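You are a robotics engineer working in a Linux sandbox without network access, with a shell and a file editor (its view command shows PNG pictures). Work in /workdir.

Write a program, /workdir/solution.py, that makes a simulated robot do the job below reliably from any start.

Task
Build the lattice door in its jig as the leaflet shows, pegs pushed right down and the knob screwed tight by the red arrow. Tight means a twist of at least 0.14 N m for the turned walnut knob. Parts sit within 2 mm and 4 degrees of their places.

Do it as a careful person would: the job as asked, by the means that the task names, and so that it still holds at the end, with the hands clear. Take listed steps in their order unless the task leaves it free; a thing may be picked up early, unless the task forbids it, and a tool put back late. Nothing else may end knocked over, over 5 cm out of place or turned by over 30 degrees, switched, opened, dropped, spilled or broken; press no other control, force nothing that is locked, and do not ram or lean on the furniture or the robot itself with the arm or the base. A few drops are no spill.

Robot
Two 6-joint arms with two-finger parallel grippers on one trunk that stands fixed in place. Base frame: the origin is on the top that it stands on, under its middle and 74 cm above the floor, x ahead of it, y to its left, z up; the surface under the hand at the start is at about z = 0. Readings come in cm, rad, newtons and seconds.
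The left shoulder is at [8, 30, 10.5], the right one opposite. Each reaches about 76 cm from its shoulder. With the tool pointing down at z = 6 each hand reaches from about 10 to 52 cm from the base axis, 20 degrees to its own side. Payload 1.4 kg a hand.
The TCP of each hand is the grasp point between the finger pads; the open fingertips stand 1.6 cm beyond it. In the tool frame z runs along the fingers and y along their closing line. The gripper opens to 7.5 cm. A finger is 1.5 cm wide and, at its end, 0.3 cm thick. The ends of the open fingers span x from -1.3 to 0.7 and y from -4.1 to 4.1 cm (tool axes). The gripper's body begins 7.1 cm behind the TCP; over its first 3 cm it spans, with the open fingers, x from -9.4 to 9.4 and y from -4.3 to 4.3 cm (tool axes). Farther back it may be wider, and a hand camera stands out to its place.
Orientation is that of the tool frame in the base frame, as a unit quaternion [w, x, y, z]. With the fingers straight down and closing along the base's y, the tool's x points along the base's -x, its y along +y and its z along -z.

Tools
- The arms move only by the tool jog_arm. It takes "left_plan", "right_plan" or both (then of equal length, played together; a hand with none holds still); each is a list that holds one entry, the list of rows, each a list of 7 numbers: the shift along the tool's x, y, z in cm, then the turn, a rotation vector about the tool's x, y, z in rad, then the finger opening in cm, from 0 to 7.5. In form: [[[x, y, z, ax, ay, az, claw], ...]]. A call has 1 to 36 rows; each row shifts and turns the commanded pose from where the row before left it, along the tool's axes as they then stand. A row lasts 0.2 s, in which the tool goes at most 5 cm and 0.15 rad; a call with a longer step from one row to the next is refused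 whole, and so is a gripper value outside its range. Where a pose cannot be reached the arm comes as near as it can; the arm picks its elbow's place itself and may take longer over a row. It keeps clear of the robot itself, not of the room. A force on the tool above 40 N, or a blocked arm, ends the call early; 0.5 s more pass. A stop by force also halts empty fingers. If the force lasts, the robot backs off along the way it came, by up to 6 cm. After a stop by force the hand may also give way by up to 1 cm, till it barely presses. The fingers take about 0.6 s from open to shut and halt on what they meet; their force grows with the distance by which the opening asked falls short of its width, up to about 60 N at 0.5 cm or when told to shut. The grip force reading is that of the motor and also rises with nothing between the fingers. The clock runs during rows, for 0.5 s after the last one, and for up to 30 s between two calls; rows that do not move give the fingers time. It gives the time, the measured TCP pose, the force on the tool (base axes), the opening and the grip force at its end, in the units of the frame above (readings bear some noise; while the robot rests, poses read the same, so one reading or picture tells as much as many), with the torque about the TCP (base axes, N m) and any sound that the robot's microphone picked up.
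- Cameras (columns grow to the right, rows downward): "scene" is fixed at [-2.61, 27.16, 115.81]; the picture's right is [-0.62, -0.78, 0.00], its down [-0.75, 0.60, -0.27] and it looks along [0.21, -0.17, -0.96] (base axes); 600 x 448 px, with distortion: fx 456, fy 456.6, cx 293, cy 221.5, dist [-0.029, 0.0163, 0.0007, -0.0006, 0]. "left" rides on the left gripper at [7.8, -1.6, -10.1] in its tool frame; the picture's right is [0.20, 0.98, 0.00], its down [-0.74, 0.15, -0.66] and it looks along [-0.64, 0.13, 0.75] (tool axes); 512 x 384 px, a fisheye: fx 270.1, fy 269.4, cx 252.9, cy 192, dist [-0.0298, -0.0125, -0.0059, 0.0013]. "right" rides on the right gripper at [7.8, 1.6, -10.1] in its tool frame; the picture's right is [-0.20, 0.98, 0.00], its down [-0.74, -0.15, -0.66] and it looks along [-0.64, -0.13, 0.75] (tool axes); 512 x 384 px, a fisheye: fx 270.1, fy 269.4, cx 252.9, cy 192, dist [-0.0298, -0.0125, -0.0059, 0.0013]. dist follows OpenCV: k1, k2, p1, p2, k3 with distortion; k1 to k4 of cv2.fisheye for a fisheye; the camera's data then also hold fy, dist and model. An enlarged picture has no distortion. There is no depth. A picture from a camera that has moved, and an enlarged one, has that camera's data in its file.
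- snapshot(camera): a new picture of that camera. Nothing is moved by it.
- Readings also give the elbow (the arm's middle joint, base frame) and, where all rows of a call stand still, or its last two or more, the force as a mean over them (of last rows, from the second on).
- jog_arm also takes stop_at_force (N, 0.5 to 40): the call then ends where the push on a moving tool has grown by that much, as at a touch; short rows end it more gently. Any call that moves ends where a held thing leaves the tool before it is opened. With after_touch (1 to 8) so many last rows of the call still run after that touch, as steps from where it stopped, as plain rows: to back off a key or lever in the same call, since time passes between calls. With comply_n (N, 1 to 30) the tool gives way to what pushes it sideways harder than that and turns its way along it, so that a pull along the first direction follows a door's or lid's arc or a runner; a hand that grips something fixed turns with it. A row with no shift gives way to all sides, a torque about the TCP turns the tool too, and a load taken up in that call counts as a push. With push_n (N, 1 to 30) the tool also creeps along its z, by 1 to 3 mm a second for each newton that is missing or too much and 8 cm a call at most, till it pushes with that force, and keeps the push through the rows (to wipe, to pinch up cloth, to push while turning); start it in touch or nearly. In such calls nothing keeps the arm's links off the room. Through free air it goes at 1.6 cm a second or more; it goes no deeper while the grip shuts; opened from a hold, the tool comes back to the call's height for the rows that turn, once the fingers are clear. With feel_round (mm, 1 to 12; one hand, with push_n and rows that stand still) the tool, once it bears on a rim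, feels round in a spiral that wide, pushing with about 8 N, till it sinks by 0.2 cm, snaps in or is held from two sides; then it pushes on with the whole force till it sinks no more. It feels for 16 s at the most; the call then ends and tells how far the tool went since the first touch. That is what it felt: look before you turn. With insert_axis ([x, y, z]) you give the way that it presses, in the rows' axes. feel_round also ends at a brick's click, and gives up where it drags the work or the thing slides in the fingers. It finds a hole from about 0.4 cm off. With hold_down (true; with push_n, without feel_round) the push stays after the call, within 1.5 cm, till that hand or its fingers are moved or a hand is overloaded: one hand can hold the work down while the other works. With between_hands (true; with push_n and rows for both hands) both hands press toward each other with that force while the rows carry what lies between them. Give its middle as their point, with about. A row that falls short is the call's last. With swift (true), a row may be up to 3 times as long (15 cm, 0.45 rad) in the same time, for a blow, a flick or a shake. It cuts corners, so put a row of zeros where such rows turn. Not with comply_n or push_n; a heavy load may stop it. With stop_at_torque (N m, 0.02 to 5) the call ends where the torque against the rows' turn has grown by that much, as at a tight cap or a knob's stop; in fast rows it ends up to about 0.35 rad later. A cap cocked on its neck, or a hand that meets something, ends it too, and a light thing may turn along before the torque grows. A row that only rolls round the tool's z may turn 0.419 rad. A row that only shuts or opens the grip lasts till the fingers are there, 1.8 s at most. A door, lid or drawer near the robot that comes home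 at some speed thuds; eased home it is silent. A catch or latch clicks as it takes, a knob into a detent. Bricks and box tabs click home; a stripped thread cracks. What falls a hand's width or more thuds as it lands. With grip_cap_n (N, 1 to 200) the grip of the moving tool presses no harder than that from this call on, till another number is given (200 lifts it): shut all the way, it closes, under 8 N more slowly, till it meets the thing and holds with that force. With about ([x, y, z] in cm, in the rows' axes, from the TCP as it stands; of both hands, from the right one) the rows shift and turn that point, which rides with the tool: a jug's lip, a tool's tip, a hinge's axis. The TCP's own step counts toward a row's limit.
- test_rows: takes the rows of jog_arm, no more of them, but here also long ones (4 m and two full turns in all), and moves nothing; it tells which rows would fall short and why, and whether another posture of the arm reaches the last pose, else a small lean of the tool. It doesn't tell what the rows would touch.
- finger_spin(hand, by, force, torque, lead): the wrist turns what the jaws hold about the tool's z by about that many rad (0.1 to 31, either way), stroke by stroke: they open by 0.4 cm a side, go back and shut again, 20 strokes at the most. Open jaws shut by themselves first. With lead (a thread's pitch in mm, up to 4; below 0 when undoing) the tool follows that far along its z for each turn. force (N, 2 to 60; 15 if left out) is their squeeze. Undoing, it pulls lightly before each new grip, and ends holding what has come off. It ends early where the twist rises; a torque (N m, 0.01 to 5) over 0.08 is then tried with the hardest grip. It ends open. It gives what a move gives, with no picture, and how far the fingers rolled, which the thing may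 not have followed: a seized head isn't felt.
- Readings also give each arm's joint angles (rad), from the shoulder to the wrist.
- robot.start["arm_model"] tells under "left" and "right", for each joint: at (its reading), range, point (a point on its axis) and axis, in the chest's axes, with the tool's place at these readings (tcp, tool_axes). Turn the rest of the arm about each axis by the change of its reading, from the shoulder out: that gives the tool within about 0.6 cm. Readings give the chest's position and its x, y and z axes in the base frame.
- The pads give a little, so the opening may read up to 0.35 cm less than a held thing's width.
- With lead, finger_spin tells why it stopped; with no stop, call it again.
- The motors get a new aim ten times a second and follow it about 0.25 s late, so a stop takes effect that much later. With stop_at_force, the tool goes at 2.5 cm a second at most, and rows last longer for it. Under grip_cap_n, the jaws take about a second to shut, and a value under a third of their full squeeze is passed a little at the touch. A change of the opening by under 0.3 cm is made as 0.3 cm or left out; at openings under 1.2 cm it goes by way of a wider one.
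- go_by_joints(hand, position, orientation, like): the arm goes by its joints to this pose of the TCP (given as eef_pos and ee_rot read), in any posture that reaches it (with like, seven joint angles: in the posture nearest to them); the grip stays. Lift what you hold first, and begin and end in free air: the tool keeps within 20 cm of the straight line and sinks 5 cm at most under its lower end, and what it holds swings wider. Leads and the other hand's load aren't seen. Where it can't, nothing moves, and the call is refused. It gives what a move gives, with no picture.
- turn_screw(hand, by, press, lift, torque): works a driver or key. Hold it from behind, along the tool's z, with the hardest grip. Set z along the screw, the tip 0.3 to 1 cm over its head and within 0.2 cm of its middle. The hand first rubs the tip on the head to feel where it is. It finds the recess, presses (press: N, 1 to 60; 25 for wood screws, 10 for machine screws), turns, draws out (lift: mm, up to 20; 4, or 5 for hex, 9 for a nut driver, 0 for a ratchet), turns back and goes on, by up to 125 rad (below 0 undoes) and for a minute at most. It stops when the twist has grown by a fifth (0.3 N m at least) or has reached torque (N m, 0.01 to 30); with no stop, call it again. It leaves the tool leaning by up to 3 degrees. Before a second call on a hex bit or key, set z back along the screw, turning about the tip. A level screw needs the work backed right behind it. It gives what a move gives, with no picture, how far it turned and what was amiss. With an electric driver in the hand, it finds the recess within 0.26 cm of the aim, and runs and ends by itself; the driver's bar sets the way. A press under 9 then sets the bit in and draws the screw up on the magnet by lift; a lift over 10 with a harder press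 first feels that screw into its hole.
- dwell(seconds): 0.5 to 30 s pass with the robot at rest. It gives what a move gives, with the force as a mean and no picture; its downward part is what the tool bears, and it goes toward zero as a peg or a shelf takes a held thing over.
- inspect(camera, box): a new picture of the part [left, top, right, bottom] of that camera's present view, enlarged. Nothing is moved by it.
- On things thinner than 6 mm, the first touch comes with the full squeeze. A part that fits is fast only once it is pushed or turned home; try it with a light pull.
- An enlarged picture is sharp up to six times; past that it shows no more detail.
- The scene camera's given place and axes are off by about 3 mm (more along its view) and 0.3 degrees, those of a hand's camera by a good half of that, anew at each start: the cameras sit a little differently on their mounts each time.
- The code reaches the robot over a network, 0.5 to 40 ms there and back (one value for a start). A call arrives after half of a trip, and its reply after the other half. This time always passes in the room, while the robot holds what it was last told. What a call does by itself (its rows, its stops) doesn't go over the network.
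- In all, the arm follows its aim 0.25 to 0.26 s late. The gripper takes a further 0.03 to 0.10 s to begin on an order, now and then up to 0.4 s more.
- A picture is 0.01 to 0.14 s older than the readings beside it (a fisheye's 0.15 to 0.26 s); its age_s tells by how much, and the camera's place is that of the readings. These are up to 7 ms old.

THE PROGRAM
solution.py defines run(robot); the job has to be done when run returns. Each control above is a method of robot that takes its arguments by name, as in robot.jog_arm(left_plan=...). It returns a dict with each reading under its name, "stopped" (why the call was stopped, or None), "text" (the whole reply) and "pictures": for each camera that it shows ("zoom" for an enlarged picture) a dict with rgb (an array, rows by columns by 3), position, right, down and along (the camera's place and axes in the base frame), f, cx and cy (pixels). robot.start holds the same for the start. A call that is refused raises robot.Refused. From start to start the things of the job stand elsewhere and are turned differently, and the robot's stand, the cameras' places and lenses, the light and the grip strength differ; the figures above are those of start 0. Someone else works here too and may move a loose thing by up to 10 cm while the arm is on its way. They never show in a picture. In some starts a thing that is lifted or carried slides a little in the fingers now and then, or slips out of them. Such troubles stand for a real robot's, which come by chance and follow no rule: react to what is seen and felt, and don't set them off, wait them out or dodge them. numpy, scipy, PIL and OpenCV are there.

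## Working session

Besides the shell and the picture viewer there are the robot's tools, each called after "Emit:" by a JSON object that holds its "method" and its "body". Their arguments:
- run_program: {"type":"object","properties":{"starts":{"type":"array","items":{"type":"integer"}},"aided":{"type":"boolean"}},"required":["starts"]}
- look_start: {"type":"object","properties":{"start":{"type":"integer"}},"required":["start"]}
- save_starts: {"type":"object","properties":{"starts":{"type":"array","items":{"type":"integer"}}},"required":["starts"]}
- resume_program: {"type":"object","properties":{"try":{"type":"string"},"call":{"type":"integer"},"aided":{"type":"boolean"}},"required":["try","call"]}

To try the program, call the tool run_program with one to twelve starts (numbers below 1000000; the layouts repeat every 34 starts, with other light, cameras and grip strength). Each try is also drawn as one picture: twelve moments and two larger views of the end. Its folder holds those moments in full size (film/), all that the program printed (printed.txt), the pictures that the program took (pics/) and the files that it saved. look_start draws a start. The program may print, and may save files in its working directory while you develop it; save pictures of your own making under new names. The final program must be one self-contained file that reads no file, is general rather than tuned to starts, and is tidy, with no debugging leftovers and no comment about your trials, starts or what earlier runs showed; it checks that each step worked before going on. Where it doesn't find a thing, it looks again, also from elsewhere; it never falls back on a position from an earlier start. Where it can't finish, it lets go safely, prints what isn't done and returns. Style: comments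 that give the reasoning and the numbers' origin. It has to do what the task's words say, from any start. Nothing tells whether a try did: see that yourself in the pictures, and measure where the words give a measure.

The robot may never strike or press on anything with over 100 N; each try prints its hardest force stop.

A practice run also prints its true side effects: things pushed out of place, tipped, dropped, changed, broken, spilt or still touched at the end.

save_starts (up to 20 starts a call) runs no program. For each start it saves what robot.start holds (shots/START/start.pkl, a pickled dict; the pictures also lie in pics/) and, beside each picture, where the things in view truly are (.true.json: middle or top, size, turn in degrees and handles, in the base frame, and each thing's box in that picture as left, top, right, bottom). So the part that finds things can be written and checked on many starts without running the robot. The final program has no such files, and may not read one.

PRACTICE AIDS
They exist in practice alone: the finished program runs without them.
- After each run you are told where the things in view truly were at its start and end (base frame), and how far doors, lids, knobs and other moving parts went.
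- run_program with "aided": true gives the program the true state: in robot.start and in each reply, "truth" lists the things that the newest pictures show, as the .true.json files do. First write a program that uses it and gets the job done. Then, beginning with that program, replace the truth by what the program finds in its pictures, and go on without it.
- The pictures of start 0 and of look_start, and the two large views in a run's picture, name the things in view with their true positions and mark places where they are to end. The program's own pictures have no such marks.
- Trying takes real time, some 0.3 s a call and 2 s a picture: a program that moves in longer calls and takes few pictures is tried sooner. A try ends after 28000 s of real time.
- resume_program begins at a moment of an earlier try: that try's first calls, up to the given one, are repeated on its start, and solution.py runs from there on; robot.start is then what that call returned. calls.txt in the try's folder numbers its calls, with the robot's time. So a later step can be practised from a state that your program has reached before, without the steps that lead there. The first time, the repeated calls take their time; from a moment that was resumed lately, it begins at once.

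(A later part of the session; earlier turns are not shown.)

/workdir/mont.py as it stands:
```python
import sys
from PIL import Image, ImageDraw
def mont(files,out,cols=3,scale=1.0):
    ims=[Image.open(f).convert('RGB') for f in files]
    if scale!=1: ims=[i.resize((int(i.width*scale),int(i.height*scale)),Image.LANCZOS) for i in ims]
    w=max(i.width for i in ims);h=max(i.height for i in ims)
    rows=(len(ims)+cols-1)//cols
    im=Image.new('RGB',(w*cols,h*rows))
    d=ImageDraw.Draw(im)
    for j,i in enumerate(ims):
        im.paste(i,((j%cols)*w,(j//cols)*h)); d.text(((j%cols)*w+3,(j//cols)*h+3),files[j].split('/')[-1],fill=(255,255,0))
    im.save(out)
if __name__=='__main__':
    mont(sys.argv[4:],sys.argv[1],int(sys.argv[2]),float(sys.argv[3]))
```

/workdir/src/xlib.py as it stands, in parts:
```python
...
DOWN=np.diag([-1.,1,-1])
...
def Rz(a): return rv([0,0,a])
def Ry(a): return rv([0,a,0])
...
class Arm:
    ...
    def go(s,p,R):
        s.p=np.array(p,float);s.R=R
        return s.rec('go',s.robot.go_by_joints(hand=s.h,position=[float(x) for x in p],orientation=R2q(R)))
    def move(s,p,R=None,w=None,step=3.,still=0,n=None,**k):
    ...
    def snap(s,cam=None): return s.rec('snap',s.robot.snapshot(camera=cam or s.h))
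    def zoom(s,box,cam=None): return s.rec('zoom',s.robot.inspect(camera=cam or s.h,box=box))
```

```bash
cd /workdir; ls runs/005_start4/pics | grep png | tr '\n' ' '; P=runs/005_start4/pics; python3 mont.py tmp/a.png 4 1 $(ls $P/*.png | sed -n 4,15p); python3 mont.py tmp/b.png 4 1 $(ls $P/*.png | sed -n 16,23p);  python3 mont.py tmp/c.png 3 1 $(ls $P/*.png | sed -n 24,30p); cat $P/*zoom.json | cut -c1-3000 | tr '}' '\n' | head -3
```

```text
000_left.png 000_right.png 000_scene.png 003_left.png 004_zoom.png 005_zoom.png 006_zoom.png 008_left.png 009_zoom.png 010_zoom.png 011_zoom.png 014_left.png 015_zoom.png 016_zoom.png 017_zoom.png 019_left.png 020_zoom.png 021_zoom.png 022_zoom.png 025_right.png 026_zoom.png 027_zoom.png 028_zoom.png 029_zoom.png 030_zoom.png 031_zoom.png 032_zoom.png 033_zoom.png 034_zoom.png 035_zoom.png {"position": [30.22, 16.54, 25.25], "right": [-0.2057, 0.9786, -0.0065], "down": [0.7379, 0.1595, 0.6558], "along": [0.6428, 0.13, -0.755], "f": 237.2, "cx": 508.4, "cy": 508.4, "age_s": 0.195
{"position": [30.22, 16.54, 25.25], "right": [-0.2057, 0.9786, -0.0065], "down": [0.7379, 0.1595, 0.6558], "along": [0.6428, 0.13, -0.755], "f": 238.7, "cx": -0.2, "cy": 511.8, "age_s": 0.172
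{"position": [30.22, 16.54, 25.25], "right": [-0.2057, 0.9786, -0.0065], "down": [0.7379, 0.1595, 0.6558], "along": [0.6428, 0.13, -0.755], "f": 467.6, "cx": 248.4, "cy": 255.8, "age_s": 0.182
```

View /workdir/tmp/a.png

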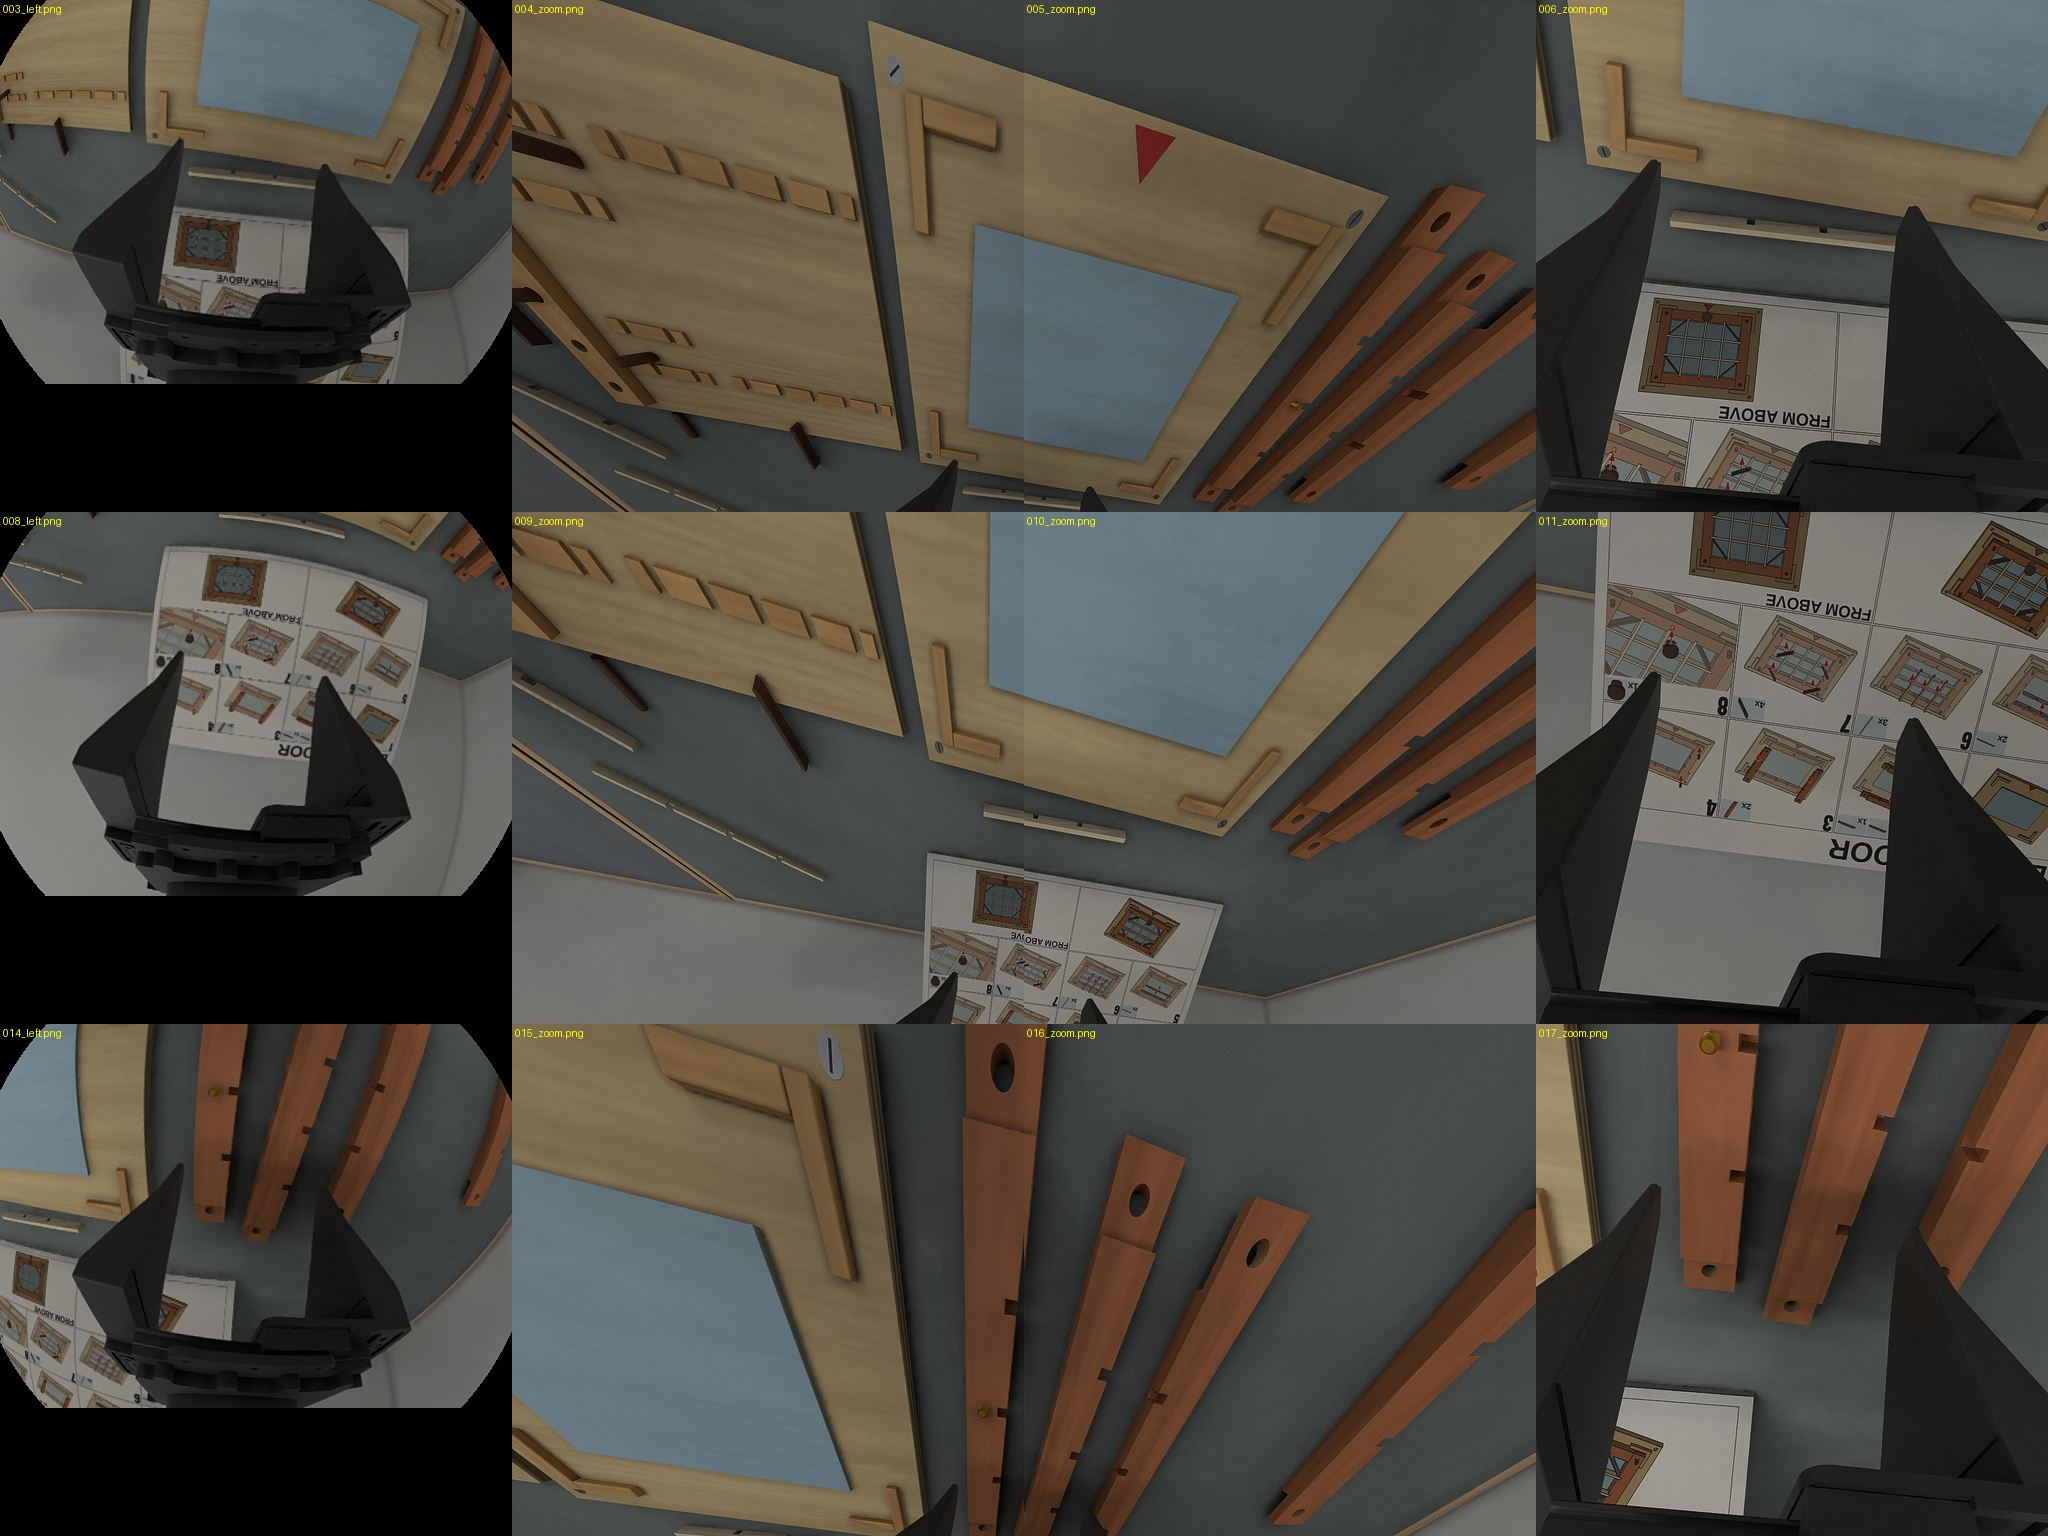

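View /workdir/tmp/b.png

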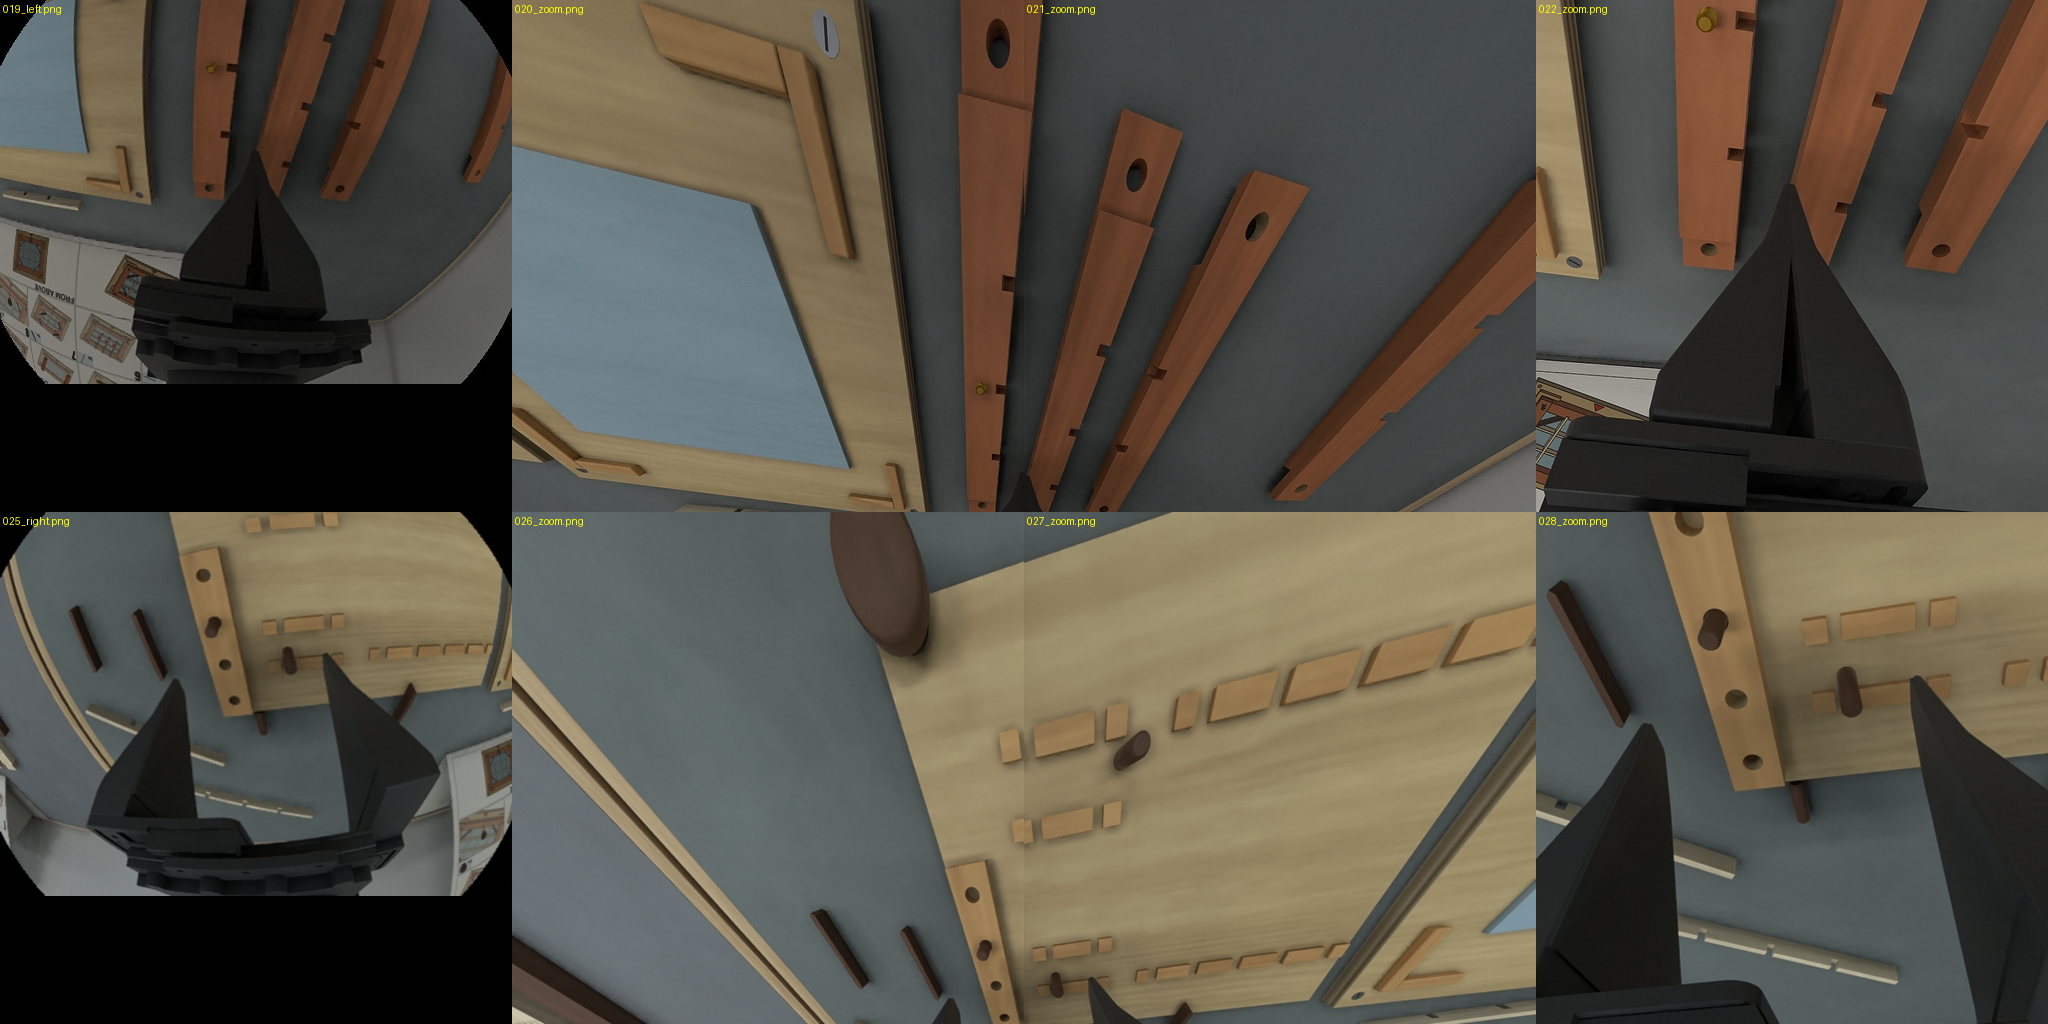

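View /workdir/tmp/c.png

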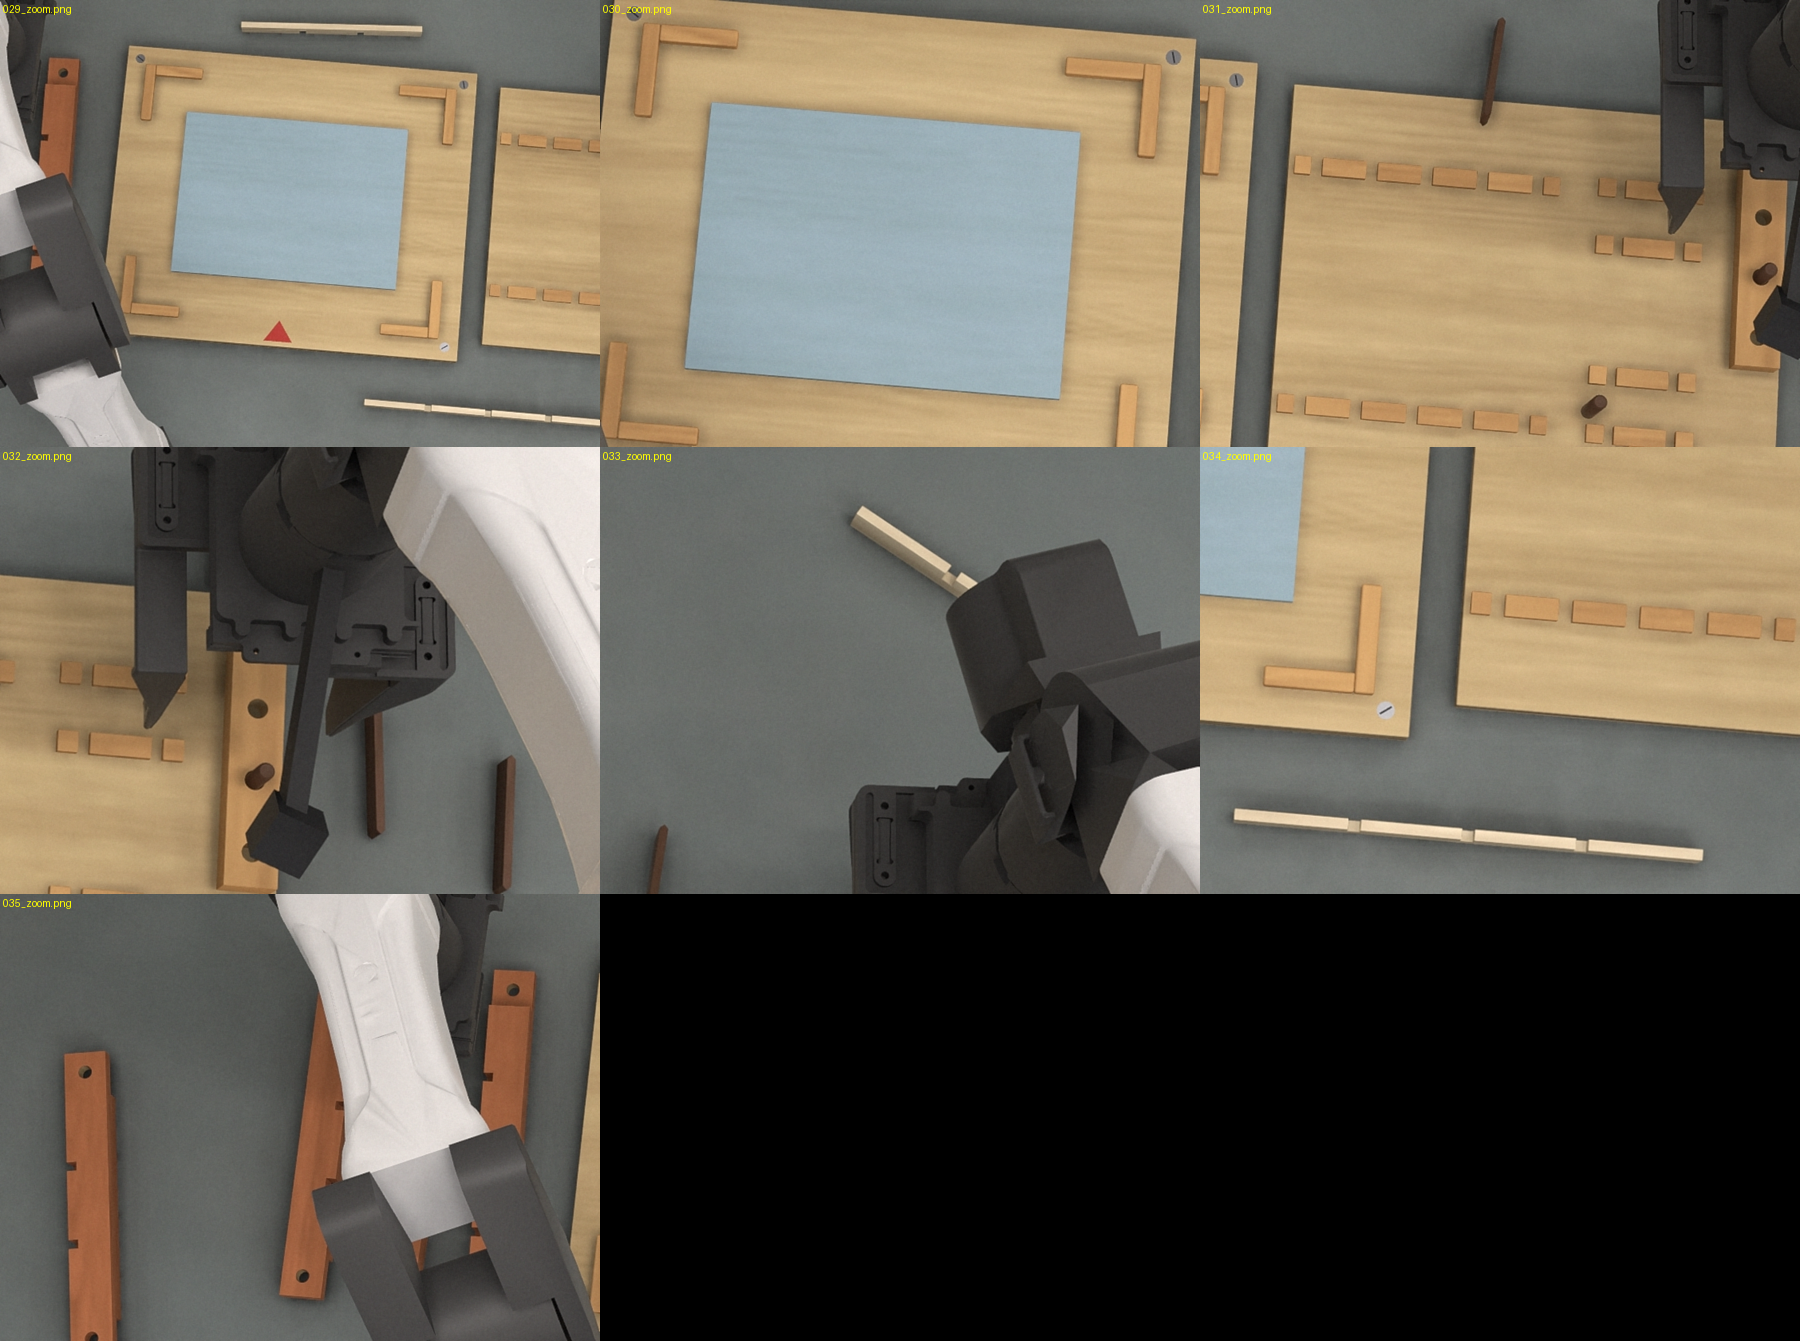

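```bash
cd /workdir; cat >> src/xlib.py <<'E'
def proj(c,P):
    P=np.asarray(P,float)-c['position'];x=P@c['right'];y=P@c['down'];z=P@c['along']
    m=c.get('model')
    if m=='fisheye':
        r=np.hypot(x,y)+1e-12;t=np.arctan2(r,z);k=c['dist'];td=t*(1+k[0]*t**2+k[1]*t**4+k[2]*t**6+k[3]*t**8);x,y=x*td/r,y*td/r
    else:
        x,y=x/z,y/z
        if m=='radial':
            k=c['dist'];r2=x*x+y*y;g=1+k[0]*r2+k[1]*r2**2+k[4]*r2**3
            x,y=x*g+2*k[2]*x*y+k[3]*(r2+2*x*x),y*g+k[2]*(r2+2*y*y)+2*k[3]*x*y
    return np.stack([c['cx']+c['f']*x,c['cy']+c.get('fy',c['f'])*y],-1)
def boxfor(c,P,half):
    u,v=proj(c,P);H,W=c['rgb'].shape[:2]
    return [int(max(0,u-half)),int(max(0,v-half*0.75)),int(min(W,u+half)),int(min(H,v+half*0.75))]
E
cat > src/e2.py <<'E'
def run(robot):
    log=[];A=Arm(robot,'left',log);B=Arm(robot,'right',log)
    def at(A,pts,half=45,cam=None):
        c=A.snap(cam)['pictures'][cam or A.h]
        for P in pts:
            try: A.zoom(boxfor(c,P,half),cam)
            except robot.Refused as e: print(e)
    A.go([15,62,14],Rz(1.3)@DOWN);B.go([15,-62,14],Rz(-1.3)@DOWN)
    at(A,[[x,y,1] for x in (26,34,42) for y in (28,10)]+[[x,y,1] for x in (27,39) for y in (45,-3,-18)],45,'scene')
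    # leaflet
    A.move([25,50,12],Rz(.6)@DOWN)
    A.move([40,20,12],DOWN)
    A.move([44,20,22],Ry(-0.7)@DOWN,still=2)
    at(A,[[61,10,6],[61,27,6],[66,4,14],[66,14,14],[66,24,14],[66,33,14]],50)
    # frame members
    A.move([36,45,10],DOWN);A.move([33,43,5],DOWN,still=2)
    at(A,[[32.7,42.1,1.6],[27.7,42.1,1.6],[34.4,47.3,1.6],[30,53.3,1.6]],40)
    A.move([33,47,6],Rz(1.57)@DOWN,still=2)
    at(A,[[32.7,42.1,1.6],[22,42.1,1.6],[43,42.1,1.6],[30,53.3,1.6],[24,53,1.6]],45)
    # knob, pegs, braces
    B.move([25,-45,10],Rz(-.6)@DOWN)
    B.move([33,-27,6],DOWN,still=2)
    at(B,[[37.9,-26.4,.6],[35.8,-32.2,.6],[36.6,-20.6,2]],45)
    B.move([37,-31,6],Rz(1.57)@DOWN,still=2)
    at(B,[[37.9,-26.4,.6],[35.8,-32.2,.6],[36.6,-20.6,2]],45)
    B.move([20,-21,8],DOWN,still=2)
    at(B,[[24,-20,2],[28.7,-11.9,2]],45)
    B.move([17,-21,6],Ry(-.6)@DOWN,still=2)
    at(B,[[24,-20,2],[28.7,-11.9,2]],45)
    pickle.dump(log,open('log.pkl','wb'))
E
cat src/xlib.py src/e2.py > solution.py
```

```text
(no output)
```

Emit:
{"method": "run_program", "body": {"starts": [4], "aided": true}}

```text
start 4: the program ran to its end; ended at 31 s after 58 calls; force stops 0; side effects: none; picture: runs/006_start4/film.png
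truly, at the start (base frame, cm): studded cherry stile middle [32.7, 42.1, 1.2], turned 2.0 degrees; cherry door rail middle [32.5, 53.3, 0.8], turned -180.0 degrees; plain cherry stile middle [34.4, 47.3, 0.8], turned -2.0 degrees; cherry door rail middle [27.4, 67.2, 0.8], turned 9.0 degrees; long lattice bar middle [17.4, 4.1, 0.6], turned -90.0 degrees; long lattice bar middle [61.0, -23.2, 0.6], turned 59.0 degrees; short lattice bar middle [47.5, -30.0, 0.6], turned 54.0 degrees; short lattice bar middle [49.6, 19.8, 0.6], turned -87.0 degrees; short lattice bar middle [10.6, -17.2, 0.6], turned 3.0 degrees; pointed walnut brace middle [35.8, -32.2, 0.6], turned 179.0 degrees; walnut peg middle [28.7, -11.9, 2.3], turned -104.0 degrees; pointed walnut brace middle [15.4, -30.4, 0.6], turned -121.0 degrees; walnut peg middle [36.6, -20.6, 2.3], turned -90.0 degrees; pointed walnut brace middle [47.1, -5.8, 1.2], turned -7.0 degrees; walnut peg middle [40.0, -16.1, 2.3], turned -180.0 degrees; pointed walnut brace middle [37.9, -26.4, 0.6], turned 3.0 degrees
truly, at the end (base frame, cm): studded cherry stile middle [32.7, 42.1, 1.2], turned 2.0 degrees; cherry door rail middle [32.5, 53.3, 0.8], turned -180.0 degrees; plain cherry stile middle [34.4, 47.3, 0.8], turned -2.0 degrees; cherry door rail middle [27.4, 67.2, 0.8], turned 9.0 degrees; long lattice bar middle [17.4, 4.1, 0.6], turned -90.0 degrees; long lattice bar middle [61.0, -23.2, 0.6], turned 59.0 degrees; short lattice bar middle [47.5, -30.0, 0.6], turned 54.0 degrees; short lattice bar middle [49.6, 19.8, 0.6], turned -87.0 degrees; short lattice bar middle [10.6, -17.2, 0.6], turned 3.0 degrees; pointed walnut brace middle [35.8, -32.2, 0.6], turned 179.0 degrees; walnut peg middle [28.7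, -11.9, 2.3], turned -104.0 degrees; pointed walnut brace middle [15.4, -30.4, 0.6], turned -121.0 degrees; walnut peg middle [36.6, -20.6, 2.3], turned -90.0 degrees; pointed walnut brace middle [47.1, -5.8, 1.2], turned -7.0 degrees; walnut peg middle [40.0, -16.1, 2.3], turned -180.0 degrees; pointed walnut brace middle [37.9, -26.4, 0.6], turned 3.0 degrees
```

```bash
cd /workdir; P=runs/006_start4/pics; ls $P | grep png | tr '\n' ' ';  python3 mont.py tmp/a.png 3 1 $(ls $P/*zoom.png | sed -n 13,18p); python3 mont.py tmp/b.png 3 1 $(ls $P/*zoom.png | sed -n 19,27p);  python3 mont.py tmp/c.png 4 1 $(ls $P/*zoom.png | sed -n 28,40p); python3 -c "
from PIL import Image
Image.open('tmp/a.png').rotate(180).save('tmp/a.png')"
```

```text
000_left.png 000_right.png 000_scene.png 003_scene.png 004_zoom.png 005_zoom.png 006_zoom.png 007_zoom.png 008_zoom.png 009_zoom.png 010_zoom.png 011_zoom.png 012_zoom.png 013_zoom.png 014_zoom.png 015_zoom.png 020_left.png 021_zoom.png 022_zoom.png 023_zoom.png 024_zoom.png 025_zoom.png 026_zoom.png 029_left.png 030_zoom.png 031_zoom.png 032_zoom.png 033_zoom.png 036_left.png 037_zoom.png 038_zoom.png 039_zoom.png 040_zoom.png 041_zoom.png 044_right.png 045_zoom.png 046_zoom.png 047_zoom.png 050_right.png 051_zoom.png 052_zoom.png 053_zoom.png 055_right.png 056_zoom.png 057_zoom.png 060_right.png 061_zoom.png 062_zoom.png 
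```

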